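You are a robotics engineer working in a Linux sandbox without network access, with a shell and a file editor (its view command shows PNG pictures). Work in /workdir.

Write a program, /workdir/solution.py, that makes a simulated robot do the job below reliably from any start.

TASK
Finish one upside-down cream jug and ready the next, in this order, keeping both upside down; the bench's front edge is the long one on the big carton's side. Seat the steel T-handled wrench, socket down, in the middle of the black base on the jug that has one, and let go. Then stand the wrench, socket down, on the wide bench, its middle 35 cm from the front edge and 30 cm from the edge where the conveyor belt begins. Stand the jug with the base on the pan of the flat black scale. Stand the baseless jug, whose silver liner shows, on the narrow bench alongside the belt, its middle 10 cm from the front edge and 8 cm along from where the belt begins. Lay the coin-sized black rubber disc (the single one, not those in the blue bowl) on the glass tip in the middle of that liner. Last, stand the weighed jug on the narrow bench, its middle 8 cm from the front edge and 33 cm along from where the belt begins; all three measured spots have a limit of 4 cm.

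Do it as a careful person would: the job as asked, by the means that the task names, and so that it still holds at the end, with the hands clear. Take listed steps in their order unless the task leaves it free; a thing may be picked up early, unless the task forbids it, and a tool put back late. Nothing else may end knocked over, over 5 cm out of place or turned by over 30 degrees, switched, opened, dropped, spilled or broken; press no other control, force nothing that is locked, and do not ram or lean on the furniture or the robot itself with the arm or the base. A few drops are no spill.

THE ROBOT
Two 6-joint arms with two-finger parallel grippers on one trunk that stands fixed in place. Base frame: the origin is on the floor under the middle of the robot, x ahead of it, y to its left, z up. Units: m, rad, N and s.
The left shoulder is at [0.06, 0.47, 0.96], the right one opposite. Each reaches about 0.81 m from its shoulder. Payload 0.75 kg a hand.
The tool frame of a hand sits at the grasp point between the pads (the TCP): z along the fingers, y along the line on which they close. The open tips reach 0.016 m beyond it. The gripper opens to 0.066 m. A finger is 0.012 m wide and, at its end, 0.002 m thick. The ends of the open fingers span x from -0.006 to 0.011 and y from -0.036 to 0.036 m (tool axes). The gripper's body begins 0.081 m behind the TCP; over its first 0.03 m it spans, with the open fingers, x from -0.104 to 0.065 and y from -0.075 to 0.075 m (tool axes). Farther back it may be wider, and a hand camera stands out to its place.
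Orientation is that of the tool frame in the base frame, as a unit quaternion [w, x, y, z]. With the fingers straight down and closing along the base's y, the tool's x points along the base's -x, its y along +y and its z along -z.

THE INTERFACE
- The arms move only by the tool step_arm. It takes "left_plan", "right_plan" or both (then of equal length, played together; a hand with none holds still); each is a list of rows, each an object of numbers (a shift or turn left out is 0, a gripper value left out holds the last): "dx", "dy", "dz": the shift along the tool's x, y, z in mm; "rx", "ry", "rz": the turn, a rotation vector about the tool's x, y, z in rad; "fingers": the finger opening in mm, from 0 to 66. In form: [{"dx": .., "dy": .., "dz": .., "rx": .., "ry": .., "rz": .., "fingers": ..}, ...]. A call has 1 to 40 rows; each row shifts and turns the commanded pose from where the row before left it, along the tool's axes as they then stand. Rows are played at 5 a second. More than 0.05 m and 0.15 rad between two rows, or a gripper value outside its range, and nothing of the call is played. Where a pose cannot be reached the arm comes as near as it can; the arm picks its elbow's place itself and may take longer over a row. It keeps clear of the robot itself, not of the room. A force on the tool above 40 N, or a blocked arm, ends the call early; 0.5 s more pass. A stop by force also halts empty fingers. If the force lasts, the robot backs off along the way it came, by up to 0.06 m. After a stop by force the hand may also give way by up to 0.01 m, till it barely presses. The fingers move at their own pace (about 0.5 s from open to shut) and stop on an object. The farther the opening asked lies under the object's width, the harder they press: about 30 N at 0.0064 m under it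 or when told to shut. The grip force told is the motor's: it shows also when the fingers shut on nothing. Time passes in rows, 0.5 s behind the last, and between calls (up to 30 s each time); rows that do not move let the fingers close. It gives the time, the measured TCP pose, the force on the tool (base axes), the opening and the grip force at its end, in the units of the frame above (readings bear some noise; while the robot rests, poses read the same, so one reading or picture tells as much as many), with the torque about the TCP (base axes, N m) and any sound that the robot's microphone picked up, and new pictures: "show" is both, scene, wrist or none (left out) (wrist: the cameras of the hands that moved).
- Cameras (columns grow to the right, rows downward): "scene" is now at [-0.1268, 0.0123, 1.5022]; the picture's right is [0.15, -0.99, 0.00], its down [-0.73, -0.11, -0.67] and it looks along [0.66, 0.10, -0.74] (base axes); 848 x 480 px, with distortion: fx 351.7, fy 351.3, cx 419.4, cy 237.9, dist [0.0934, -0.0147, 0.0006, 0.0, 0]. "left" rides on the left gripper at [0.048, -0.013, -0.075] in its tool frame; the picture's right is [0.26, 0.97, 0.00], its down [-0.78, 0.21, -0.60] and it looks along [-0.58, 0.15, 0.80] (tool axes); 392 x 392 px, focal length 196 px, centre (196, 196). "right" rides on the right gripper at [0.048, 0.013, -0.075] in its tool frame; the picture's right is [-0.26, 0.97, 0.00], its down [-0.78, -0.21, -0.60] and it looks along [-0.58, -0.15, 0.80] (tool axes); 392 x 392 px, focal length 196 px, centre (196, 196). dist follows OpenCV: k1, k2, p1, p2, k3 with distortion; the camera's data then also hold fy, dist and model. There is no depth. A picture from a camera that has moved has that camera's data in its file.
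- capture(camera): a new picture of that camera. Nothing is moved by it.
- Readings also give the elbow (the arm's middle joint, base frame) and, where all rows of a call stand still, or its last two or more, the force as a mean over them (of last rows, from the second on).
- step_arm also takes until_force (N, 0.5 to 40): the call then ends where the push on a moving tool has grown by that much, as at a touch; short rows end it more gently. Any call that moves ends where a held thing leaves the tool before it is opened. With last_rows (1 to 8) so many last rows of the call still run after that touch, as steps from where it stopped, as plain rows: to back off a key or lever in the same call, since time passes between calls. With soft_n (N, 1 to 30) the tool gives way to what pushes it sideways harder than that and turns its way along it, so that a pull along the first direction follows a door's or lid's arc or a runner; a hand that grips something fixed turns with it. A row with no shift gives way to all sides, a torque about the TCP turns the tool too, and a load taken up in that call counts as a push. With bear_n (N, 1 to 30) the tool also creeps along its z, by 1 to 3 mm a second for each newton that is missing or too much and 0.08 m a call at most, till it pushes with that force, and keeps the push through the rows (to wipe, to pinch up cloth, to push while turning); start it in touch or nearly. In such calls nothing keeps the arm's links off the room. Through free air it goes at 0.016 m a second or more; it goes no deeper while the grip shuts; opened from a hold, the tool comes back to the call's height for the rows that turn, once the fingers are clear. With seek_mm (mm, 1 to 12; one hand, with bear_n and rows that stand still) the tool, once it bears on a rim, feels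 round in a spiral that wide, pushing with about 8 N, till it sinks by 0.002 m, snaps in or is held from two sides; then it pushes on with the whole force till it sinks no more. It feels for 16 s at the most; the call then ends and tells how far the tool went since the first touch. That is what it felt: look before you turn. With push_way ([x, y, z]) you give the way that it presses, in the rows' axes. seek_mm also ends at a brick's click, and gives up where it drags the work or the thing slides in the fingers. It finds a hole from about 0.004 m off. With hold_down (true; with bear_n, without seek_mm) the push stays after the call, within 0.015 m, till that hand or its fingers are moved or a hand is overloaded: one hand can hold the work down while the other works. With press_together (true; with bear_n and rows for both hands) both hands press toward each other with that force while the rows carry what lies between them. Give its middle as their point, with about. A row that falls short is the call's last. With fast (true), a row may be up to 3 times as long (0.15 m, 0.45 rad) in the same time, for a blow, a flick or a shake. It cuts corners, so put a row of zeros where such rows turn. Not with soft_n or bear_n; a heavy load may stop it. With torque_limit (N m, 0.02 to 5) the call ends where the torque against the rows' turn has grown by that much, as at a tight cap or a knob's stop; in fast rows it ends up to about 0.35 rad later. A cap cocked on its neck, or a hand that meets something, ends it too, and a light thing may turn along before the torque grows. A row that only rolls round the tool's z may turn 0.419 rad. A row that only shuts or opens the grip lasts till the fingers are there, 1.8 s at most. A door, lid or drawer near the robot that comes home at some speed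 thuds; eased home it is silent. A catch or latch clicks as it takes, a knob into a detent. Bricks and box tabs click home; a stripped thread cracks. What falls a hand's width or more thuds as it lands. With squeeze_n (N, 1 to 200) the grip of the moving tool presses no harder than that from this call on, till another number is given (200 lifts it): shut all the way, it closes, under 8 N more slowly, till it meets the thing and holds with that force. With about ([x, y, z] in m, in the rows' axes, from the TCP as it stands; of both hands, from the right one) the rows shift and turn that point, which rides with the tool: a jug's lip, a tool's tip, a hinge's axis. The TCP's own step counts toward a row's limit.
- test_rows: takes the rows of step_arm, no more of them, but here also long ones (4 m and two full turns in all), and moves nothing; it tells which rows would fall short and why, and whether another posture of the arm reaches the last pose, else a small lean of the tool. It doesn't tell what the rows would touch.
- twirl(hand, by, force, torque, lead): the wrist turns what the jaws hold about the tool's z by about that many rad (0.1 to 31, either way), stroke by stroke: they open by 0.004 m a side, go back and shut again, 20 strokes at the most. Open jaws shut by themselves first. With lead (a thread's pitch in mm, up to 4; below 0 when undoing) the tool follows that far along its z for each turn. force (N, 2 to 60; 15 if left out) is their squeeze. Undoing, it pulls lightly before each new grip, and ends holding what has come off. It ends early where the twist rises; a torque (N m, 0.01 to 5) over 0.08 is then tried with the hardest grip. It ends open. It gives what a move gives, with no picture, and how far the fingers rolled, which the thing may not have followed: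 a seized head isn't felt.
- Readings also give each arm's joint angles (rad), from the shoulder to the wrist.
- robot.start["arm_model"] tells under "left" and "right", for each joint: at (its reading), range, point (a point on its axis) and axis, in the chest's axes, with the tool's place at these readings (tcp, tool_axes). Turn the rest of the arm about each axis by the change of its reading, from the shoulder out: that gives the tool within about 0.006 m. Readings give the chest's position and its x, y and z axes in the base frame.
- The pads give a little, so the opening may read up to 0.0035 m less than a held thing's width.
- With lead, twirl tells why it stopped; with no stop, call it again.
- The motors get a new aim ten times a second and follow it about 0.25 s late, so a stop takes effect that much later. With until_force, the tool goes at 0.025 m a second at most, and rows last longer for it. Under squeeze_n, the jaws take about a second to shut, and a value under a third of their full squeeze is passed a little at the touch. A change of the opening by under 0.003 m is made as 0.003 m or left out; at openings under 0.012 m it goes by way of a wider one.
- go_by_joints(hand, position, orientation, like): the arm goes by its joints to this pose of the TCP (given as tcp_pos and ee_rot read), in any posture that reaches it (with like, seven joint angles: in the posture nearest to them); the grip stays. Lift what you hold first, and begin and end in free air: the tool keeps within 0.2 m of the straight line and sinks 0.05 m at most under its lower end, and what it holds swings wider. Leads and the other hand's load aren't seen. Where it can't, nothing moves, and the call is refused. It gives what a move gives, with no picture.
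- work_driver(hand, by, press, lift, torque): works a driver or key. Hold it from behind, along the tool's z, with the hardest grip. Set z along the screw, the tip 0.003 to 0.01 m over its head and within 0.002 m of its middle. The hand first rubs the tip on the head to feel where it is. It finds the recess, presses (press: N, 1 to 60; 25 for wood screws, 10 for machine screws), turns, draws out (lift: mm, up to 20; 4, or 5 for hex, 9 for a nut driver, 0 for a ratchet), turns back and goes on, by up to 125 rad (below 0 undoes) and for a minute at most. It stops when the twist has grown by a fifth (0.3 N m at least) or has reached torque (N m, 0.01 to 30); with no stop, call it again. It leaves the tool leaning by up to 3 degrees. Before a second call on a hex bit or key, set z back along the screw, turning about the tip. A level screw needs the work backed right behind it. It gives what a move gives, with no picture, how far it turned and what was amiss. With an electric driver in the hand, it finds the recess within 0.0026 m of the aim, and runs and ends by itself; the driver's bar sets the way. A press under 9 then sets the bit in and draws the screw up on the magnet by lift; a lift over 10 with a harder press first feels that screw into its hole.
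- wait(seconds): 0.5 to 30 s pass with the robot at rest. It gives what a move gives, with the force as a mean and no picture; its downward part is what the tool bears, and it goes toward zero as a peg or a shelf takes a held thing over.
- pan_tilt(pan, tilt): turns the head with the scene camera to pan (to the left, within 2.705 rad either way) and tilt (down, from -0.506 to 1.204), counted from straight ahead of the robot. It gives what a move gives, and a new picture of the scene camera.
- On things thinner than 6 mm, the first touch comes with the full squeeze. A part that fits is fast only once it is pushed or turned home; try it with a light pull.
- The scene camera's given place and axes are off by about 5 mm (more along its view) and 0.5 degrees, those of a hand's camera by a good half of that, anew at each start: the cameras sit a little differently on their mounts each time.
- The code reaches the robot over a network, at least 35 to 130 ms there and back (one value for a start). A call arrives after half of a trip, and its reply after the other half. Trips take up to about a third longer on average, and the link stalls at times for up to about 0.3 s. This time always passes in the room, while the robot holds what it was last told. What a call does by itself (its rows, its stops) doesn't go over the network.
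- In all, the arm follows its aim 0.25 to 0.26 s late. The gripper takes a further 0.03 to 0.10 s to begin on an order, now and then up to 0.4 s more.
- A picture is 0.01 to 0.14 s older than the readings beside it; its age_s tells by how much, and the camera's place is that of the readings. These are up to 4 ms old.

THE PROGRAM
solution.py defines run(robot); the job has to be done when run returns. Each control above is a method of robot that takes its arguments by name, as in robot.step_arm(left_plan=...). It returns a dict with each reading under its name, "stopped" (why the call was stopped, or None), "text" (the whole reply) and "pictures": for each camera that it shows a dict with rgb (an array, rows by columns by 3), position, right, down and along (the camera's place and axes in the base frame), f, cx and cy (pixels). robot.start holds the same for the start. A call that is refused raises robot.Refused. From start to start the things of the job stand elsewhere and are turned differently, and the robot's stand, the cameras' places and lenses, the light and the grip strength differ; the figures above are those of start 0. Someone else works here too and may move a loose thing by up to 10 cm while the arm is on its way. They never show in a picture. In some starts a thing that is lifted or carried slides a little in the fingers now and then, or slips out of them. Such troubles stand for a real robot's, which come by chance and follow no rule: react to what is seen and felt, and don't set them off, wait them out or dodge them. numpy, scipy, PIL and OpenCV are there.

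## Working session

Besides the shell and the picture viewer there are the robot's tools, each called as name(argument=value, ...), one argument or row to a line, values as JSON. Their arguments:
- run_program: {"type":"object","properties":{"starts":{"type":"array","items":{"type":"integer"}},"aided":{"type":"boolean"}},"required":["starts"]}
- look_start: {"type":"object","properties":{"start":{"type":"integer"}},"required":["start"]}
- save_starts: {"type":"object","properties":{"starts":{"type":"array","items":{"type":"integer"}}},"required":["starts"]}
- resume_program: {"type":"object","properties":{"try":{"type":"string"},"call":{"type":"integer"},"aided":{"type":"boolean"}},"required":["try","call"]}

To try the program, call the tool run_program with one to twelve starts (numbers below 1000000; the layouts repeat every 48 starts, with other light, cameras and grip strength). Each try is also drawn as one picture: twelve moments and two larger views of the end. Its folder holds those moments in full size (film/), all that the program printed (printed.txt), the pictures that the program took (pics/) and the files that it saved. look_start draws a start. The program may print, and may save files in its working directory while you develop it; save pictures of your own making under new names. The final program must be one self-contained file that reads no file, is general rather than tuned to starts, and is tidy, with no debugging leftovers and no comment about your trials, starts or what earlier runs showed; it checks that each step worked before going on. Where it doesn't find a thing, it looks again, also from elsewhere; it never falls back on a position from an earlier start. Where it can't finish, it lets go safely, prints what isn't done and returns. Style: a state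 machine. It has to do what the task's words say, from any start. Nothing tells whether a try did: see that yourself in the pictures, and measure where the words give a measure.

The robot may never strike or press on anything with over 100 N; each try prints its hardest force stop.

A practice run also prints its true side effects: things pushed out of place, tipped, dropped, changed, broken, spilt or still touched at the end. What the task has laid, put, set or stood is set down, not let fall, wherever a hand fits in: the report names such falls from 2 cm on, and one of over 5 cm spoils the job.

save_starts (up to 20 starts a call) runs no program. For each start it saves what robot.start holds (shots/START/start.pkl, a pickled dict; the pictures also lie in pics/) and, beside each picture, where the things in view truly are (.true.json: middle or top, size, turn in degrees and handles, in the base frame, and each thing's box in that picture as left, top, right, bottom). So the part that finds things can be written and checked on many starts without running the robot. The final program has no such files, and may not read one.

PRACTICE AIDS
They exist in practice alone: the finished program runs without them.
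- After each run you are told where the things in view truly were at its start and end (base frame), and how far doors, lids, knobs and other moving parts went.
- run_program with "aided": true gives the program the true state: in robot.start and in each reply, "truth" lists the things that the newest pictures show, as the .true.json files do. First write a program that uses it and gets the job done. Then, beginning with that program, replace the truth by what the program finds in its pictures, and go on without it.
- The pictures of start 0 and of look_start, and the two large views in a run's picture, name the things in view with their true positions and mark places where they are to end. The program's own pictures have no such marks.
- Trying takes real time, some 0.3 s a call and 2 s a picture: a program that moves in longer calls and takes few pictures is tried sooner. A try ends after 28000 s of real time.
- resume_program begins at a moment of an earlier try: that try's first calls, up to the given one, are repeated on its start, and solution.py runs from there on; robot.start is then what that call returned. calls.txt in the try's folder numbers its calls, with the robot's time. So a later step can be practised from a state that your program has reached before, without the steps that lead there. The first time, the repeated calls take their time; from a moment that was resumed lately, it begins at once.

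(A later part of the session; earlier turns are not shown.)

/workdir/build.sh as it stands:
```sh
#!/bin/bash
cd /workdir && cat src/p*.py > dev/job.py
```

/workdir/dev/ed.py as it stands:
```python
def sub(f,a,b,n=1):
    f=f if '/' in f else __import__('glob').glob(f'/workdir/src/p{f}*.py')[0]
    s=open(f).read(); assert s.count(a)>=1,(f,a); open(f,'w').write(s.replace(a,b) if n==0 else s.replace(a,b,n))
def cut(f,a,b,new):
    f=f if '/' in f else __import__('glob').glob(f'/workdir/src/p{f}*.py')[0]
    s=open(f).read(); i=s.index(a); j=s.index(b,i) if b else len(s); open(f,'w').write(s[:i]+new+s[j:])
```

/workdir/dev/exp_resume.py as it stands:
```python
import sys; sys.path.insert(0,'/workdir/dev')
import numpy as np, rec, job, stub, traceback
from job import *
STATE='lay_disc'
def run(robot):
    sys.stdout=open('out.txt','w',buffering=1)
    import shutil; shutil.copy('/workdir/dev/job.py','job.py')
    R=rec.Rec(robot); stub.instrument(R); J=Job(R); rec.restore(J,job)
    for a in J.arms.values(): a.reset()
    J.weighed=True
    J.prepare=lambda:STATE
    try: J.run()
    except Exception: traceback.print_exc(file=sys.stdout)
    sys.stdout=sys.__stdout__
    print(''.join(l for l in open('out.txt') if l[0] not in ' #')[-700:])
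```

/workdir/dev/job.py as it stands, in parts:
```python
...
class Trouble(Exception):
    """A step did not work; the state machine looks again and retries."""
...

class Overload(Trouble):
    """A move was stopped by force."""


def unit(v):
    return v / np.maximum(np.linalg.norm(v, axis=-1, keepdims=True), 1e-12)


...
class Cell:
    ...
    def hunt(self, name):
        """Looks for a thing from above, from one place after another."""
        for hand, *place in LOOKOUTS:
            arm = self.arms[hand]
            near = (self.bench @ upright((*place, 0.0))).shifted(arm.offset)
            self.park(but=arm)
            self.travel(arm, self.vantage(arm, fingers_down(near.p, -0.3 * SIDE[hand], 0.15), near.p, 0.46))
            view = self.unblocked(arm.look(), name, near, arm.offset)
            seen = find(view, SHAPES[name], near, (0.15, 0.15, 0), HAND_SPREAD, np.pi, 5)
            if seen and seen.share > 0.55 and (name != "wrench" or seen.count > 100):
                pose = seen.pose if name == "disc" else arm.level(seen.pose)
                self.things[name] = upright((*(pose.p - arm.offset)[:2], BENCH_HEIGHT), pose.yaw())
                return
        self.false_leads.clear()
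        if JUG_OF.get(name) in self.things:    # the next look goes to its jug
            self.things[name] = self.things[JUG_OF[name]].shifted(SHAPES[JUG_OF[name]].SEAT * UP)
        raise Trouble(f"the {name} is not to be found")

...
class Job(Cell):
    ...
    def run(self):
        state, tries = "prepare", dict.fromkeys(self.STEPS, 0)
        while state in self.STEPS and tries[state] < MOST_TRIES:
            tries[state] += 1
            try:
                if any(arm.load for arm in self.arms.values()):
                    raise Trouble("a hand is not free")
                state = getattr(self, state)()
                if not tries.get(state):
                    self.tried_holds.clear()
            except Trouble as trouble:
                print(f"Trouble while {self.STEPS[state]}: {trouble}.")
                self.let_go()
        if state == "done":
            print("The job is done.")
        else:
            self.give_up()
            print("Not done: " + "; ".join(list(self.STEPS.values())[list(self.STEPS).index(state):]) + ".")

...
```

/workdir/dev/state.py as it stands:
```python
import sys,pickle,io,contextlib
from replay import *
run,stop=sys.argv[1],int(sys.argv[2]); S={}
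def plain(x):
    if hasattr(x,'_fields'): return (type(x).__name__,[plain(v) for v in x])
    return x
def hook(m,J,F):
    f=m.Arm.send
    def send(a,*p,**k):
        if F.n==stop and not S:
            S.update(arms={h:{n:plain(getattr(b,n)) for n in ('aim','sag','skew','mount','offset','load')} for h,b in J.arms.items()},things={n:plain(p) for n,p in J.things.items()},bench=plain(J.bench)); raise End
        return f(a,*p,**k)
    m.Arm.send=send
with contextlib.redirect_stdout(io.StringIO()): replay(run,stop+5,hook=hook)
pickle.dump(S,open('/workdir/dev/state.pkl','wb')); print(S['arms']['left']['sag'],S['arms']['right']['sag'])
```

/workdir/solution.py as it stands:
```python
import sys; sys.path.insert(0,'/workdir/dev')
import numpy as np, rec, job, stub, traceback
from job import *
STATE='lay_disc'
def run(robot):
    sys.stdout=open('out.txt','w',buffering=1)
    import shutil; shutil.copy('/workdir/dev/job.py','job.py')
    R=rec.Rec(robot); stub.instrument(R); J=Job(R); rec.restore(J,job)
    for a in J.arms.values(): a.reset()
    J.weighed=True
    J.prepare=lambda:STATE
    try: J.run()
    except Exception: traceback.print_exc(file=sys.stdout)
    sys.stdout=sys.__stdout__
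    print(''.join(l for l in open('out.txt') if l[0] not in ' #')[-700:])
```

```bash
cd /workdir && cp dev/stub.py solution.py; grep -v ' S \|by_joints' runs/047_start56/out.txt | cut -c1-190 | head -70
```

```text
#2 lay_disc t=340.2 socket w [650. 308. 756.] y-91 t0 z0.72; based va [ 553. -202.  859.] y78 t0 z0.738; baseless [375. -78. 841.] y-178 t0 z0.72; rubber t [ 387. -151. 1114.] y-88 t9 z1.107
  #3 find H BaselessJug 0.67/97 [398.6 -72.4 722.6] yaw -178.2 tilt [0.5 0.1] d [-5.4  6.6  0.8]
  #3 rest H Disc 0.50/16 [404.7 -80.8 952.4] yaw -3.8 tilt [-22.8  13. ] d [ 6.2 -5.3  6.6]
  #7 find H BaselessJug 0.93/153 [396.2 -69.4 722.3] yaw 174.9 tilt [1.4 0.2] d [-1.6 -0.1 -0.4]
  #7 rest H Disc 0.44/30 [392.8 -68.2 949.9] yaw -4.1 tilt [-22.3  14.8] d [-4.3  9.8  5. ]
  #2-7 is_seated False true [ -6.  -50.9 -18. ] t145 dyaw 36.0 cpu 1.9
  #13 find H Disc NONE near [ 514.8 -296.3  721.6] 
  #15 find H Disc NONE near [ 498.1 -116.   721.6] 
  #17 find H Disc NONE near [ 491.5 -475.9  721.6] 
  #20 find H Disc NONE near [552.4 102.6 717. ] 
  #22 find H Disc NONE near [606.4 321.7 717. ] 
Trouble while laying the disc on the glass tip: the disc is not to be found.
#22 let_go t=383.0 
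#25 lay_disc t=387.9 socket w [650. 308. 756.] y-91 t0 z0.72; based va [ 553. -202.  859.] y78 t0 z0.738; baseless [375. -78. 841.] y-178 t0 z0.72; rubber t [ 394. -128.  929.] y83 t145 z0.9
  #26 find H BaselessJug NONE near [397.8 -77.5 717.1] 
  #30 find H BaselessJug 0.89/154 [403.  -76.8 721.8] yaw -173.7 tilt [ 0.1 -0.7] d [ 2.5 -0.4  0.1]
  #30 rest H Disc 0.41/28 [399.1 -85.3 951.9] yaw -175.3 tilt [-13.1 -23.6] d [-0.6 -7.3  6.9]
  #25-30 is_seated False true [ -6.  -50.9 -18. ] t145 dyaw 36.0 cpu 1.5
  #36 find H Disc NONE near [ 516.2 -296.9  721.7] 
  #38 find H Disc NONE near [ 499.5 -116.6  721.7] 
  #40 find H Disc NONE near [ 492.9 -476.6  721.7] 
  #43 find H Disc NONE near [552.4 102.6 717. ] 
  #45 find H Disc NONE near [606.4 321.7 717. ] 
Trouble while laying the disc on the glass tip: the disc is not to be found.
#45 let_go t=428.4 
#48 lay_disc t=433.3 socket w [650. 308. 756.] y-91 t0 z0.72; based va [ 553. -202.  859.] y78 t0 z0.738; baseless [375. -78. 841.] y-178 t0 z0.72; rubber t [ 394. -128.  929.] y83 t145 z0.9
  #49 find H BaselessJug NONE near [397.9 -76.8 717.1] 
  #53 find H BaselessJug 0.97/159 [391.3 -70.  721.4] yaw 174.8 tilt [1.1 1. ] d [-3.5  2.3 -0.5]
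  #53 rest H Disc 0.34/23 [387.4 -88.9 950.1] yaw -175.4 tilt [12.7 23.9] d [ -8.9 -13.    5.8]
  #48-53 is_seated False true [ -6.  -50.9 -18. ] t145 dyaw 36.0 cpu 1.6
  #59 find H Disc NONE near [ 514.3 -296.3  720.9] 
  #61 find H Disc NONE near [ 497.6 -116.   720.9] 
  #63 find H Disc NONE near [ 491.  -475.9  720.9] 
  #66 find H Disc NONE near [552.4 102.6 717. ] 
  #68 find H Disc NONE near [606.4 321.7 717. ] 
Trouble while laying the disc on the glass tip: the disc is not to be found.
#68 let_go t=474.9 
#71 lay_disc t=479.8 socket w [650. 308. 756.] y-91 t0 z0.72; based va [ 553. -202.  859.] y78 t0 z0.738; baseless [375. -78. 841.] y-178 t0 z0.72; rubber t [ 394. -128.  929.] y83 t145 z0.9
  #72 find H BaselessJug NONE near [398.  -77.2 717.1] 
  #76 find H BaselessJug 0.90/154 [401.5 -76.8 721.6] yaw 174.7 tilt [ 0.2 -0.6] d [ 2.  -1.   0.6]
  #76 rest H Disc 0.80/53 [ 393.2 -128.1  929.2] yaw 178.8 tilt [32.4 -9.7] d [ -5.2 -51.5 -15.7]
  #71-76 is_seated False true [ -6.  -50.9 -18. ] t145 dyaw 36.0 cpu 1.6
  #78-78 choose right z [0.07, 0.28, -0.96] p [ 402.7 -142.3  940.7] q [ 40.3  16.8  92.    9.7  58.3 133.8] dyaw 174 q [ 45.   23.6  78.1  11.2  63.1 -33.1] cpu 0.1
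  #80 find H BaselessJug 0.81/74 [391.9 -68.2 726.3] yaw 179.7 tilt [1.  1.9] d [1.7 4.7 4.7]
  #82 find H BaselessJug 0.87/121 [403.  -72.9 723.7] yaw 179.7 tilt [ 0.7 -0.1] d [-0.7 -1.4 -1.4]
  #84 find H BaselessJug 0.88/99 [403.5 -72.  723.6] yaw 179.7 tilt [ 0.9 -0.3] d [ 0.  -0.1 -0.1]
  #87 STOP stretch 0.469 the right arm was stopped: stopped in row 1 (right hand): the force on the tool passed its limit at 42 N (the readings are from after the stop); the c
Trouble while laying the disc on the glass tip: the right arm was stopped: stopped in row 1 (right hand): the force on the tool passed its limit at 42 N (the readings are from after the stop
#87 let_go t=513.0 
#90 lay_disc t=517.8 socket w [650. 308. 756.] y-91 t0 z0.72; based va [ 553. -202.  859.] y78 t0 z0.738; baseless [381. -74. 841.] y-173 t0 z0.72; rubber t [ 404. -122.  929.] y91 t144 z0.9
  #91 find H BaselessJug 0.91/126 [409.9 -67.7 724. ] yaw 179.7 tilt [ 0.6 -0.3] d [6.4 5.8 0.4]
  #91 rest H Disc 0.37/28 [400. -83. 951.] yaw -176.1 tilt [  1.  -25.2] d [ -9.6 -12.9   3.9]
  #95 find H BaselessJug 0.83/144 [400.9 -66.3 722. ] yaw -170.7 tilt [1.  0.9] d [-11.   -4.7  -2. ]
  #95 rest H Disc 0.45/33 [409.8 -68.3 950.1] yaw -176.3 tilt [-24.2  -1.3] d [3.8 4.3 5.4]
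  #90-95 is_seated False true [ -1.8 -51.  -18. ] t144 dyaw 39.0 cpu 3.8
  #101 find H Disc 0.76/16 [ 552.9 -307.4  721.5] yaw -1.0 tilt [-0. -0.] d [ 36.7 -10.9   0.1]
  #101-101 choose None cpu 0.2
  #101-101 choose None cpu 0.1
Trouble while laying the disc on the glass tip: no hand can take the disc where it has to go.
#101 let_go t=546.9 
#101 lay_disc t=546.9 socket w [650. 308. 756.] y-91 t0 z0.72; based va [ 553. -202.  859.] y78 t0 z0.738; baseless [381. -74. 841.] y-173 t0 z0.72; rubber t [ 404. -122.  929.] y91 t144 z0.
  #101-101 is_seated False true [ -1.8 -51.  -18. ] t144 dyaw 39.0 cpu 0.0
  #107 find H Disc 0.75/24 [ 622.6 -342.1  719.8] yaw -1.0 tilt [0.2 0.2] d [106.3 -45.7  -1.6]
  #107-107 choose right z [0.22, 0.37, -0.9] p [ 627.1 -345.3  737.9] q [  5.1  53.8  71.5  32.8  42.7 -74. ] dyaw 1 q [ 46.   18.5  88.4   8.6  47.  -16.4] cpu 0.1
  #109 find H Disc NONE near [ 622.6 -342.1  721.5] 
Trouble while laying the disc on the glass tip: the disc is not where it was.
#109 let_go t=565.4 
#112 lay_disc t=570.4 socket w [650. 308. 756.] y-91 t0 z0.72; based va [ 553. -202.  859.] y78 t0 z0.738; baseless [381. -74. 841.] y-173 t0 z0.72; rubber t [ 404. -122.  929.] y91 t144 z0.
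  #112-112 is_seated False true [ -1.8 -51.  -18. ] t144 dyaw 39.0 cpu 0.0
  #118 find H Disc NONE near [ 516.3 -296.5  721.4] 
```

```bash
cd /workdir && ./py dev/state.py runs/042_start56 165; cp dev/exp_resume.py solution.py
```

```text
[ 0.005  0.003  0.006 -0.001 -0.007  0.002] [-0.003  0.004  0.001  0.001  0.001 -0.002]
```

resume_program(
  try="042_start56",
  call=165,
  aided=true,
)

```text
start 56: the program ran to its end; ended at 893 s after 276 calls; force stops 0; side effects: tip guard tipped; tip guard was dropped, not set down; picture: runs/048_start56/film.png
truly, at the start (base frame, m): socket wrench middle [0.388, -0.338, 0.756], turned -136.0 degrees; jug base middle [0.378, -0.172, 0.96], turned 78.0 degrees; end bench top [0.73, 0.75, 0.72], turned -90.0 degrees; based vacuum jug middle [0.383, -0.148, 0.841], turned 78.0 degrees; kitchen scale pan top [0.55, -0.232, 0.738], turned 0.0 degrees; baseless vacuum jug middle [0.425, 0.087, 0.841], turned -168.0 degrees; rubber tip guard middle [0.38, -0.26, 0.724], turned -90.0 degrees; glass tip of the liner top [0.449, 0.092, 0.943], turned 72.0 degrees; jug base middle [0.459, -0.5, 0.896], turned -52.0 degrees; jug base middle [0.461, -0.5, 0.878], turned 80.0 degrees; jug base middle [0.461, -0.5, 0.86], turned -171.0 degrees; jug base middle [0.46, -0.5, 0.842], turned 35.0 degrees; jug base middle [0.461, -0.5, 0.824], turned 156.0 degrees; jug base middle [0.46, -0.5, 0.806], turned 62.0 degrees; jug lid middle [0.379, -0.169, 0.729], turned to 0.0 degrees (shut 0.0, open 70.0); jug base middle [0.4, 0.28, 0.734], turned -90.0 degrees
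truly, at the end (base frame, m): socket wrench middle [0.65, 0.308, 0.756], turned -91.0 degrees; jug base middle [0.548, -0.226, 0.978], turned 78.0 degrees; end bench top [0.73, 0.75, 0.72], turned -90.0 degrees; based vacuum jug middle [0.553, -0.202, 0.859], turned 78.0 degrees; baseless vacuum jug middle [0.375, -0.078, 0.841], turned -178.0 degrees; rubber tip guard middle [0.398, -0.136, 0.926], turned 50.0 degrees; glass tip of the liner top [0.4, -0.077, 0.943], turned 62.0 degrees; jug base middle [0.459, -0.5, 0.896], turned -52.0 degrees; jug base middle [0.461, -0.5, 0.878], turned 80.0 degrees; jug base middle [0.461, -0.5, 0.86], turned -171.0 degrees; jug base middle [0.46, -0.5, 0.842], turned 35.0 degrees; jug base middle [0.461, -0.5, 0.824], turned 156.0 degrees; jug base middle [0.46, -0.5, 0.806], turned 62.0 degrees; jug base middle [0.376, -0.621, 0.77], turned 108.0 degrees; jug base middle [0.46, -0.5, 0.788], turned -36.0 degrees; jug base middle [0.376, -0.622, 0.752], turned 62.0 degrees
truly, parts that move: jug lid turns from 0 (shut) to 70 (open) degrees: 0 at the start, 0 to 0 on the way, 0 at the end; kitchen scale tare button slides from 0 (shut) to 2 (open) mm: -0 at the start, -0 to -0 on the way, -0 at the end; jug lid turns from 0 (shut) to 70 (open) degrees: 0 at the start, 0 to 0 on the way, 0 at the end; jug lid turns from 0 (shut) to 70 (open) degrees: 0 at the start, 0 to 0 on the way, 0 at the end
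ke the disc where it has to go.
Trouble while laying the disc on the glass tip: the disc is not where it was.
Trouble while laying the disc on the glass tip: the disc is not to be found.
Trouble while laying the disc on the glass tip: the disc is not where it was.
Trouble while laying the disc on the glass tip: the disc is not to be found.
Trouble while laying the disc on the glass tip: the disc is not where it was.
Trouble while laying the disc on the glass tip: the disc is not to be found.
Trouble while laying the disc on the glass tip: the disc is not where it was.
Not done: laying the disc on the glass tip; standing the weighed jug on the narrow bench; making sure that all still stands.
```

```bash
cd /workdir && PYTHONPATH=dev python3 - <<'EOF'
from ed import *
sub('0','''class Overload(Trouble):
    """A move was stopped by force."""
''','''class Overload(Trouble):
    """A move was stopped by force."""


class Lost(Trouble):
    """A thing was looked for everywhere, in vain."""
''')
sub('5','''raise Trouble(f"the {name} is not to be found")''','''raise Lost(f"the {name} is not to be found")''')
sub('6','''                print(f"Trouble while {self.STEPS[state]}: {trouble}.")
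''','''                print(f"Trouble while {self.STEPS[state]}: {trouble}.")
                tries[state] += 2 * isinstance(trouble, Lost)
''')
EOF
./build.sh; cp dev/stub.py solution.py
```

```text
(no output)
```

run_program(
  starts=[108,56,97,101,111,116,123,109],
  aided=true,
)

```text
start 108: the program ran to its end; ended at 463 s after 238 calls; force stops 0; side effects: none; picture: runs/049_start108/film.png
truly, at the start (base frame, m): socket wrench middle [0.438, -0.338, 0.756], turned -136.0 degrees; jug base middle [0.428, -0.172, 0.96], turned 78.0 degrees; end bench top [0.78, 0.75, 0.72], turned -90.0 degrees; based vacuum jug middle [0.433, -0.148, 0.841], turned 78.0 degrees; baseless vacuum jug middle [0.492, 0.097, 0.841], turned -4.0 degrees; rubber tip guard middle [0.43, -0.26, 0.724], turned -90.0 degrees; glass tip of the liner top [0.467, 0.099, 0.943], turned -124.0 degrees; jug base middle [0.509, -0.5, 0.896], turned -52.0 degrees; jug base middle [0.51, -0.5, 0.878], turned 80.0 degrees; jug base middle [0.51, -0.5, 0.86], turned -171.0 degrees; jug base middle [0.509, -0.5, 0.842], turned 35.0 degrees; jug lid middle [0.429, -0.169, 0.729], turned to 0.0 degrees (shut 0.0, open 70.0); jug base middle [0.511, -0.5, 0.824], turned 156.0 degrees; jug base middle [0.45, 0.28, 0.734], turned -90.0 degrees; jug base middle [0.51, -0.5, 0.806], turned 62.0 degrees
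truly, at the end (base frame, m): socket wrench middle [0.699, 0.293, 0.756], turned -75.0 degrees; jug base middle [0.417, -0.335, 0.96], turned 64.0 degrees; end bench top [0.78, 0.75, 0.72], turned -90.0 degrees; based vacuum jug middle [0.428, -0.312, 0.841], turned 64.0 degrees; kitchen scale pan top [0.6, -0.232, 0.738], turned 0.0 degrees; baseless vacuum jug middle [0.452, -0.064, 0.841], turned -2.0 degrees; rubber tip guard middle [0.427, -0.063, 0.948], turned -89.0 degrees; glass tip of the liner top [0.428, -0.063, 0.943], turned -122.0 degrees; jug base middle [0.509, -0.5, 0.896], turned -52.0 degrees; jug base middle [0.51, -0.5, 0.878], turned 80.0 degrees; jug base middle [0.51, -0.5, 0.86], turned -171.0 degrees; jug base middle [0.509, -0.5, 0.842], turned 35.0 degrees; jug base middle [0.511, -0.5, 0.824], turned 156.0 degrees; jug base middle [0.51, -0.5, 0.806], turned 62.0 degrees; jug base middle [0.426, -0.622, 0.77], turned 108.0 degrees; jug base middle [0.51, -0.5, 0.788], turned -36.0 degrees
truly, parts that move: jug lid turns from 0 (shut) to 70 (open) degrees: 0 at the start, 0 to 0 on the way, 0 at the end; kitchen scale tare button slides from 0 (shut) to 2 (open) mm: -0 at the start, -0 to -0 on the way, -0 at the end; jug lid turns from 0 (shut) to 70 (open) degrees: 0 at the start, 0 to 0 on the way, 0 at the end; jug lid turns from 0 (shut) to 70 (open) degrees: 0 at the start, 0 to 0 on the way, 0 at the end; jug lid turns from 0 (shut) to 70 (open) degrees: 0 at the start, 0 to 0 on the way, 0 at the end; jug lid turns from 0 (shut) to 70 (open) degrees: 0 at the start, 0 to 0 on the way, 0 at the end; mains switch turns from 0 (shut) to 90 (open) degrees: 90 at the start, 90 to 90 on the way, 90 at the end; speed dial turns from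 -110 (shut) to 110 (open) degrees: 0 at the start, 0 to 0 on the way, 0 at the end
The job is done.
calls 238 clock 463.0

start 56: the program ran to its end; ended at 529 s after 247 calls; force stops 0; side effects: none; picture: runs/049_start56/film.png
truly, at the start (base frame, m): socket wrench middle [0.388, -0.338, 0.756], turned -136.0 degrees; jug base middle [0.378, -0.172, 0.96], turned 78.0 degrees; end bench top [0.73, 0.75, 0.72], turned -90.0 degrees; based vacuum jug middle [0.383, -0.148, 0.841], turned 78.0 degrees; kitchen scale pan top [0.55, -0.232, 0.738], turned 0.0 degrees; baseless vacuum jug middle [0.425, 0.087, 0.841], turned -168.0 degrees; rubber tip guard middle [0.38, -0.26, 0.724], turned -90.0 degrees; glass tip of the liner top [0.449, 0.092, 0.943], turned 72.0 degrees; jug base middle [0.459, -0.5, 0.896], turned -52.0 degrees; jug base middle [0.461, -0.5, 0.878], turned 80.0 degrees; jug base middle [0.461, -0.5, 0.86], turned -171.0 degrees; jug base middle [0.46, -0.5, 0.842], turned 35.0 degrees; jug base middle [0.461, -0.5, 0.824], turned 156.0 degrees; jug base middle [0.46, -0.5, 0.806], turned 62.0 degrees; jug lid middle [0.379, -0.169, 0.729], turned to 0.0 degrees (shut 0.0, open 70.0); jug base middle [0.4, 0.28, 0.734], turned -90.0 degrees
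truly, at the end (base frame, m): socket wrench middle [0.649, 0.307, 0.756], turned -103.0 degrees; jug base middle [0.374, -0.334, 0.96], turned 66.0 degrees; end bench top [0.73, 0.75, 0.72], turned -90.0 degrees; based vacuum jug middle [0.384, -0.312, 0.841], turned 66.0 degrees; kitchen scale pan top [0.55, -0.232, 0.738], turned 0.0 degrees; baseless vacuum jug middle [0.378, -0.069, 0.841], turned 174.0 degrees; rubber tip guard middle [0.403, -0.072, 0.948], turned -109.0 degrees; glass tip of the liner top [0.403, -0.072, 0.943], turned 54.0 degrees; jug base middle [0.459, -0.5, 0.896], turned -52.0 degrees; jug base middle [0.461, -0.5, 0.878], turned 80.0 degrees; jug base middle [0.461, -0.5, 0.86], turned -171.0 degrees; jug base middle [0.46, -0.5, 0.842], turned 35.0 degrees; jug base middle [0.461, -0.5, 0.824], turned 156.0 degrees; jug base middle [0.46, -0.5, 0.806], turned 62.0 degrees; jug base middle [0.376, -0.621, 0.77], turned 108.0 degrees; jug base middle [0.46, -0.5, 0.788], turned -36.0 degrees
truly, parts that move: jug lid turns from 0 (shut) to 70 (open) degrees: 0 at the start, 0 to 0 on the way, 0 at the end; kitchen scale tare button slides from 0 (shut) to 2 (open) mm: -0 at the start, -0 to -0 on the way, -0 at the end; jug lid turns from 0 (shut) to 70 (open) degrees: 0 at the start, 0 to 0 on the way, 0 at the end; jug lid turns from 0 (shut) to 70 (open) degrees: 0 at the start, 0 to 0 on the way, 0 at the end; mains switch turns from 0 (shut) to 90 (open) degrees: 90 at the start, 90 to 90 on the way, 90 at the end; start button slides from 0 (shut) to 4 (open) mm: -0 at the start, -0 to -0 on the way, -0 at the end; stop button slides from 0 (shut) to 4 (open) mm: -0 at the start, -0 to -0 on the way, -0 at the end; jug lid turns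 from 0 (shut) to 70 (open) degrees: 0 at the start, 0 to 0 on the way, 0 at the end
Trouble while standing the jug with the base on the scale: the right arm was stopped: stopped in row 6 (right hand): the held thing left the tool; the commanded pose is now the measured one.
The job is done.
calls 247 clock 529.1

start 97: the program ran to its end; ended at 643 s after 370 calls; force stops 0; side effects: none; picture: runs/049_start97/film.png
truly, at the start (base frame, m): socket wrench middle [0.388, -0.238, 0.756], turned -136.0 degrees; jug base middle [0.378, -0.072, 0.96], turned 78.0 degrees; end bench top [0.73, 0.85, 0.72], turned -90.0 degrees; based vacuum jug middle [0.383, -0.048, 0.841], turned 78.0 degrees; baseless vacuum jug middle [0.474, 0.179, 0.841], turned 9.0 degrees; rubber tip guard middle [0.38, -0.16, 0.724], turned -90.0 degrees; glass tip of the liner top [0.449, 0.175, 0.943], turned -111.0 degrees; jug base middle [0.459, -0.4, 0.896], turned -52.0 degrees; jug lid middle [0.379, -0.069, 0.729], turned to 0.0 degrees (shut 0.0, open 70.0); jug base middle [0.461, -0.4, 0.878], turned 80.0 degrees; jug base middle [0.46, -0.4, 0.86], turned -171.0 degrees; jug base middle [0.459, -0.4, 0.842], turned 35.0 degrees
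truly, at the end (base frame, m): socket wrench middle [0.651, 0.406, 0.756], turned -125.0 degrees; jug base middle [0.381, -0.244, 0.96], turned 72.0 degrees; end bench top [0.73, 0.85, 0.72], turned -90.0 degrees; based vacuum jug middle [0.389, -0.221, 0.841], turned 72.0 degrees; kitchen scale pan top [0.55, -0.132, 0.738], turned 0.0 degrees; baseless vacuum jug middle [0.41, 0.023, 0.841], turned 13.0 degrees; rubber tip guard middle [0.386, 0.017, 0.948], turned -144.0 degrees; glass tip of the liner top [0.386, 0.017, 0.943], turned -107.0 degrees; jug base middle [0.459, -0.4, 0.896], turned -52.0 degrees; jug base middle [0.461, -0.4, 0.878], turned 80.0 degrees; jug base middle [0.46, -0.4, 0.86], turned -171.0 degrees; jug base middle [0.459, -0.4, 0.842], turned 35.0 degrees; jug base middle [0.384, -0.82, 0.914], turned 148.0 degrees; jug base middle [0.376, -0.522, 0.77], turned 108.0 degrees; jug base middle [0.461, -0.4, 0.824], turned 156.0 degrees; jug base middle [0.384, -0.82, 0.896], turned 164.0 degrees
truly, parts that move: jug lid turns from 0 (shut) to 70 (open) degrees: 0 at the start, 0 to 0 on the way, 0 at the end; kitchen scale tare button slides from 0 (shut) to 2 (open) mm: -0 at the start, -0 to -0 on the way, -0 at the end; mains switch turns from 0 (shut) to 90 (open) degrees: 90 at the start, 90 to 90 on the way, 90 at the end; jug lid turns from 0 (shut) to 70 (open) degrees: 0 at the start, 0 to 0 on the way, 0 at the end; jug lid turns from 0 (shut) to 70 (open) degrees: 0 at the start, 0 to 0 on the way, 0 at the end
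Trouble while laying the disc on the glass tip: the disc is not where it was.
The job is done.
calls 370 clock 642.5

start 101: the program ran to its end; ended at 477 s after 228 calls; force stops 0; side effects: none; picture: runs/049_start101/film.png
truly, at the start (base frame, m): socket wrench middle [0.338, -0.288, 0.756], turned -136.0 degrees; jug base middle [0.328, -0.122, 0.96], turned 78.0 degrees; based vacuum jug middle [0.333, -0.098, 0.841], turned 78.0 degrees; kitchen scale pan top [0.5, -0.182, 0.738], turned 0.0 degrees; baseless vacuum jug middle [0.411, 0.114, 0.841], turned 178.0 degrees; rubber tip guard middle [0.33, -0.21, 0.724], turned -90.0 degrees; glass tip of the liner top [0.436, 0.113, 0.943], turned 58.0 degrees; jug base middle [0.409, -0.45, 0.896], turned -52.0 degrees; jug base middle [0.411, -0.45, 0.878], turned 80.0 degrees; jug base middle [0.41, -0.45, 0.86], turned -171.0 degrees; jug base middle [0.409, -0.45, 0.842], turned 35.0 degrees; jug lid middle [0.433, 0.113, 0.729], turned to 0.0 degrees (shut 0.0, open 70.0); jug base middle [0.411, -0.45, 0.824], turned 156.0 degrees; jug lid middle [0.329, -0.119, 0.729], turned to 0.0 degrees (shut 0.0, open 70.0); jug base middle [0.41, -0.45, 0.806], turned 62.0 degrees
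truly, at the end (base frame, m): socket wrench middle [0.616, 0.349, 0.756], turned -139.0 degrees; jug base middle [0.331, -0.298, 0.96], turned 77.0 degrees; end bench top [0.68, 0.8, 0.72], turned -90.0 degrees; based vacuum jug middle [0.337, -0.274, 0.841], turned 77.0 degrees; kitchen scale pan top [0.5, -0.182, 0.738], turned 0.0 degrees; baseless vacuum jug middle [0.332, -0.044, 0.841], turned -167.0 degrees; rubber tip guard middle [0.356, -0.039, 0.948], turned -67.0 degrees; glass tip of the liner top [0.356, -0.039, 0.943], turned 73.0 degrees; jug base middle [0.409, -0.45, 0.896], turned -52.0 degrees; jug base middle [0.411, -0.45, 0.878], turned 80.0 degrees; jug base middle [0.41, -0.45, 0.86], turned -171.0 degrees; jug base middle [0.409, -0.45, 0.842], turned 35.0 degrees; jug base middle [0.411, -0.45, 0.824], turned 156.0 degrees; jug base middle [0.41, -0.45, 0.806], turned 62.0 degrees; jug base middle [0.326, -0.572, 0.77], turned 108.0 degrees; jug base middle [0.41, -0.45, 0.788], turned -36.0 degrees
truly, parts that move: jug lid turns from 0 (shut) to 70 (open) degrees: 0 at the start, 0 to 0 on the way, 0 at the end; jug lid turns from 0 (shut) to 70 (open) degrees: 0 at the start, 0 to 0 on the way, 0 at the end; jug lid turns from 0 (shut) to 70 (open) degrees: 0 at the start, 0 to 0 on the way, 0 at the end; kitchen scale tare button slides from 0 (shut) to 2 (open) mm: -0 at the start, -0 to -0 on the way, -0 at the end; mains switch turns from 0 (shut) to 90 (open) degrees: 90 at the start, 90 to 90 on the way, 90 at the end; start button slides from 0 (shut) to 4 (open) mm: -0 at the start, -0 to -0 on the way, -0 at the end; stop button slides from 0 (shut) to 4 (open) mm: -0 at the start, -0 to -0 on the way, -0 at the end; speed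 dial turns from -110 (shut) to 110 (open) degrees: 0 at the start, 0 to 0 on the way, 0 at the end
The job is done.
calls 227 clock 476.5

start 111: the program ran to its end; ended at 502 s after 286 calls; force stops 0; side effects: none; picture: runs/049_start111/film.png
truly, at the start (base frame, m): socket wrench middle [0.388, -0.238, 0.756], turned -136.0 degrees; jug base middle [0.378, -0.072, 0.96], turned 78.0 degrees; end bench top [0.73, 0.85, 0.72], turned -90.0 degrees; based vacuum jug middle [0.383, -0.048, 0.841], turned 78.0 degrees; baseless vacuum jug middle [0.479, 0.183, 0.841], turned -11.0 degrees; rubber tip guard middle [0.38, -0.16, 0.724], turned -90.0 degrees; glass tip of the liner top [0.455, 0.188, 0.943], turned -131.0 degrees; jug lid middle [0.379, -0.069, 0.729], turned to 0.0 degrees (shut 0.0, open 70.0); jug base middle [0.459, -0.4, 0.896], turned -52.0 degrees; jug base middle [0.461, -0.4, 0.878], turned 80.0 degrees; jug base middle [0.46, -0.4, 0.86], turned -171.0 degrees
truly, at the end (base frame, m): socket wrench middle [0.648, 0.397, 0.756], turned -4.0 degrees; jug base middle [0.383, -0.249, 0.96], turned 78.0 degrees; end bench top [0.73, 0.85, 0.72], turned -90.0 degrees; based vacuum jug middle [0.388, -0.225, 0.841], turned 78.0 degrees; kitchen scale pan top [0.55, -0.132, 0.738], turned 0.0 degrees; baseless vacuum jug middle [0.42, 0.023, 0.841], turned 6.0 degrees; rubber tip guard middle [0.395, 0.02, 0.948], turned -109.0 degrees; glass tip of the liner top [0.396, 0.02, 0.943], turned -114.0 degrees; jug base middle [0.459, -0.4, 0.896], turned -52.0 degrees; jug base middle [0.461, -0.4, 0.878], turned 80.0 degrees; jug base middle [0.46, -0.4, 0.86], turned -171.0 degrees; jug base middle [0.459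, -0.4, 0.842], turned 35.0 degrees; jug base middle [0.376, -0.522, 0.77], turned 108.0 degrees; jug base middle [0.461, -0.4, 0.824], turned 156.0 degrees; jug base middle [0.384, -0.82, 0.914], turned 148.0 degrees; jug base middle [0.384, -0.82, 0.896], turned 164.0 degrees
truly, parts that move: jug lid turns from 0 (shut) to 70 (open) degrees: 0 at the start, 0 to 0 on the way, 0 at the end; kitchen scale tare button slides from 0 (shut) to 2 (open) mm: -0 at the start, -0 to -0 on the way, -0 at the end; jug lid turns from 0 (shut) to 70 (open) degrees: 0 at the start, 0 to 0 on the way, 0 at the end; jug lid turns from 0 (shut) to 70 (open) degrees: 0 at the start, 0 to 0 on the way, 0 at the end; mains switch turns from 0 (shut) to 90 (open) degrees: 90 at the start, 90 to 90 on the way, 90 at the end; start button slides from 0 (shut) to 4 (open) mm: -0 at the start, -0 to -0 on the way, -0 at the end; stop button slides from 0 (shut) to 4 (open) mm: -0 at the start, -0 to -0 on the way, -0 at the end; jug lid turns from 0 (shut) to 70 (open) degrees: 0 at the start, 0 to 0 on the way, 0 at the end
The job is done.
calls 286 clock 502.5

start 116: the program ran to its end; ended at 595 s after 315 calls; force stops 0; side effects: none; picture: runs/049_start116/film.png
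truly, at the start (base frame, m): socket wrench middle [0.438, -0.288, 0.756], turned -136.0 degrees; jug base middle [0.428, -0.122, 0.96], turned 78.0 degrees; based vacuum jug middle [0.433, -0.098, 0.841], turned 78.0 degrees; baseless vacuum jug middle [0.546, 0.14, 0.841], turned 6.0 degrees; rubber tip guard middle [0.43, -0.21, 0.724], turned -90.0 degrees; glass tip of the liner top [0.521, 0.137, 0.943], turned -114.0 degrees; jug base middle [0.509, -0.45, 0.896], turned -52.0 degrees; jug base middle [0.511, -0.45, 0.878], turned 80.0 degrees; jug lid middle [0.429, -0.119, 0.729], turned to 0.0 degrees (shut 0.0, open 70.0); jug base middle [0.511, -0.45, 0.86], turned -171.0 degrees; jug base middle [0.51, -0.45, 0.842], turned 35.0 degrees
truly, at the end (base frame, m): socket wrench middle [0.706, 0.343, 0.756], turned -106.0 degrees; jug base middle [0.426, -0.294, 0.96], turned 69.0 degrees; end bench top [0.78, 0.8, 0.72], turned -90.0 degrees; based vacuum jug middle [0.435, -0.271, 0.841], turned 69.0 degrees; kitchen scale pan top [0.6, -0.182, 0.738], turned 0.0 degrees; baseless vacuum jug middle [0.453, -0.036, 0.841], turned 8.0 degrees; rubber tip guard middle [0.429, -0.039, 0.948], turned -116.0 degrees; glass tip of the liner top [0.428, -0.04, 0.943], turned -112.0 degrees; jug base middle [0.509, -0.45, 0.896], turned -52.0 degrees; jug base middle [0.511, -0.45, 0.878], turned 80.0 degrees; jug base middle [0.511, -0.45, 0.86], turned -171.0 degrees; jug base middle [0.51, -0.45, 0.842], turned 35.0 degrees; jug base middle [0.511, -0.45, 0.824], turned 156.0 degrees; jug base middle [0.426, -0.571, 0.77], turned 108.0 degrees; jug base middle [0.51, -0.45, 0.806], turned 62.0 degrees; jug base middle [0.426, -0.572, 0.752], turned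 62.0 degrees
truly, parts that move: jug lid turns from 0 (shut) to 70 (open) degrees: 0 at the start, 0 to 0 on the way, 0 at the end; kitchen scale tare button slides from 0 (shut) to 2 (open) mm: -0 at the start, -0 to -0 on the way, -0 at the end; mains switch turns from 0 (shut) to 90 (open) degrees: 90 at the start, 90 to 90 on the way, 90 at the end; start button slides from 0 (shut) to 4 (open) mm: -0 at the start, -0 to -0 on the way, -0 at the end; stop button slides from 0 (shut) to 4 (open) mm: -0 at the start, -0 to -0 on the way, -0 at the end; speed dial turns from -110 (shut) to 110 (open) degrees: 0 at the start, 0 to 0 on the way, 0 at the end; jug lid turns from 0 (shut) to 70 (open) degrees: 0 at the start, 0 to 0 on the way, 0 at the end; jug lid turns from 0 (shut) to 70 (open) degrees: 0 at the start, 0 to 0 on the way, 0 at the end
The job is done.
calls 315 clock 594.6

start 123: the program ran to its end; ended at 578 s after 308 calls; force stops 0; side effects: none; picture: runs/049_start123/film.png
truly, at the start (base frame, m): socket wrench middle [0.388, -0.338, 0.756], turned -136.0 degrees; jug base middle [0.378, -0.172, 0.96], turned 78.0 degrees; end bench top [0.73, 0.75, 0.72], turned -90.0 degrees; based vacuum jug middle [0.383, -0.148, 0.841], turned 78.0 degrees; baseless vacuum jug middle [0.477, 0.093, 0.841], turned -3.0 degrees; rubber tip guard middle [0.38, -0.26, 0.724], turned -90.0 degrees; glass tip of the liner top [0.452, 0.094, 0.943], turned -123.0 degrees; jug lid middle [0.379, -0.169, 0.729], turned to 0.0 degrees (shut 0.0, open 70.0); jug base middle [0.459, -0.5, 0.896], turned -52.0 degrees; jug base middle [0.4, 0.28, 0.734], turned -90.0 degrees; jug base middle [0.461, -0.5, 0.878], turned 80.0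 degrees; jug base middle [0.461, -0.5, 0.86], turned -171.0 degrees
truly, at the end (base frame, m): socket wrench middle [0.654, 0.3, 0.756], turned -103.0 degrees; jug base middle [0.378, -0.344, 0.96], turned 64.0 degrees; end bench top [0.73, 0.75, 0.72], turned -90.0 degrees; based vacuum jug middle [0.389, -0.322, 0.841], turned 64.0 degrees; kitchen scale pan top [0.55, -0.232, 0.738], turned 0.0 degrees; baseless vacuum jug middle [0.415, -0.081, 0.841], turned -21.0 degrees; rubber tip guard middle [0.391, -0.073, 0.948], turned -26.0 degrees; glass tip of the liner top [0.392, -0.072, 0.943], turned -141.0 degrees; jug base middle [0.459, -0.5, 0.896], turned -52.0 degrees; jug base middle [0.461, -0.5, 0.878], turned 80.0 degrees; jug base middle [0.461, -0.5, 0.86], turned -171.0 degrees; jug base middle [0.46, -0.5, 0.842], turned 35.0 degrees; jug base middle [0.461, -0.5, 0.824], turned 156.0 degrees; jug base middle [0.46, -0.5, 0.806], turned 62.0 degrees; jug base middle [0.376, -0.621, 0.77], turned 108.0 degrees; jug base middle [0.46, -0.5, 0.788], turned -36.0 degrees
truly, parts that move: jug lid turns from 0 (shut) to 70 (open) degrees: 0 at the start, 0 to 0 on the way, 0 at the end; kitchen scale tare button slides from 0 (shut) to 2 (open) mm: -0 at the start, -0 to -0 on the way, -0 at the end; mains switch turns from 0 (shut) to 90 (open) degrees: 90 at the start, 90 to 90 on the way, 90 at the end; speed dial turns from -110 (shut) to 110 (open) degrees: 0 at the start, 0 to 0 on the way, 0 at the end; start button slides from 0 (shut) to 4 (open) mm: -0 at the start, -0 to -0 on the way, -0 at the end; stop button slides from 0 (shut) to 4 (open) mm: -0 at the start, -0 to -0 on the way, -0 at the end; jug lid turns from 0 (shut) to 70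 (open) degrees: 0 at the start, 0 to 0 on the way, 0 at the end; jug lid turns from 0 (shut) to 70 (open) degrees: 0 at the start, 0 to 0 on the way, 0 at the end
Trouble while laying the disc on the glass tip: the disc is not where it was.
Trouble while laying the disc on the glass tip: the disc has slipped from the fingers.
The job is done.
calls 308 clock 577.8

start 109: the program ran to its end; ended at 514 s after 265 calls; force stops 0; side effects: none; picture: runs/049_start109/film.png
truly, at the start (base frame, m): socket wrench middle [0.338, -0.338, 0.756], turned -136.0 degrees; jug base middle [0.328, -0.172, 0.96], turned 78.0 degrees; end bench top [0.68, 0.75, 0.72], turned -90.0 degrees; based vacuum jug middle [0.333, -0.148, 0.841], turned 78.0 degrees; baseless vacuum jug middle [0.384, 0.075, 0.841], turned 178.0 degrees; rubber tip guard middle [0.33, -0.26, 0.724], turned -90.0 degrees; glass tip of the liner top [0.409, 0.074, 0.943], turned 58.0 degrees; jug base middle [0.409, -0.5, 0.896], turned -52.0 degrees; jug base middle [0.41, -0.5, 0.878], turned 80.0 degrees; jug lid middle [0.329, -0.169, 0.729], turned to 0.0 degrees (shut 0.0, open 70.0); jug base middle [0.41, -0.5, 0.86], turned -171.0 degrees; jug base middle [0.409, -0.5, 0.842], turned 35.0 degrees; jug base middle [0.35, 0.28, 0.734], turned -90.0 degrees; jug base middle [0.411, -0.5, 0.824], turned 156.0 degrees
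truly, at the end (base frame, m): socket wrench middle [0.598, 0.293, 0.756], turned -109.0 degrees; jug base middle [0.324, -0.343, 0.96], turned 69.0 degrees; end bench top [0.68, 0.75, 0.72], turned -90.0 degrees; based vacuum jug middle [0.333, -0.32, 0.841], turned 69.0 degrees; kitchen scale pan top [0.5, -0.232, 0.738], turned 0.0 degrees; baseless vacuum jug middle [0.337, -0.091, 0.841], turned -180.0 degrees; rubber tip guard middle [0.361, -0.091, 0.948], turned -97.0 degrees; glass tip of the liner top [0.362, -0.091, 0.943], turned 60.0 degrees; jug base middle [0.409, -0.5, 0.896], turned -52.0 degrees; jug base middle [0.41, -0.5, 0.878], turned 80.0 degrees; jug base middle [0.41, -0.5, 0.86], turned -171.0 degrees; jug base middle [0.409, -0.5, 0.842], turned 35.0 degrees; jug base middle [0.411, -0.5, 0.824], turned 156.0 degrees; jug base middle [0.41, -0.5, 0.806], turned 62.0 degrees; jug base middle [0.41, -0.5, 0.788], turned -36.0 degrees; jug base middle [0.326, -0.622, 0.77], turned 108.0 degrees
truly, parts that move: jug lid turns from 0 (shut) to 70 (open) degrees: 0 at the start, 0 to 0 on the way, 0 at the end; kitchen scale tare button slides from 0 (shut) to 2 (open) mm: -0 at the start, -0 to -0 on the way, -0 at the end; jug lid turns from 0 (shut) to 70 (open) degrees: 0 at the start, 0 to 0 on the way, 0 at the end; jug lid turns from 0 (shut) to 70 (open) degrees: 0 at the start, 0 to 0 on the way, 0 at the end; jug lid turns from 0 (shut) to 70 (open) degrees: 0 at the start, 0 to 0 on the way, 0 at the end; mains switch turns from 0 (shut) to 90 (open) degrees: 90 at the start, 90 to 90 on the way, 90 at the end; start button slides from 0 (shut) to 4 (open) mm: -0 at the start, -0 to -0 on the way, -0 at the end; stop button slides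 from 0 (shut) to 4 (open) mm: -0 at the start, -0 to -0 on the way, -0 at the end
The job is done.
calls 265 clock 513.5
```

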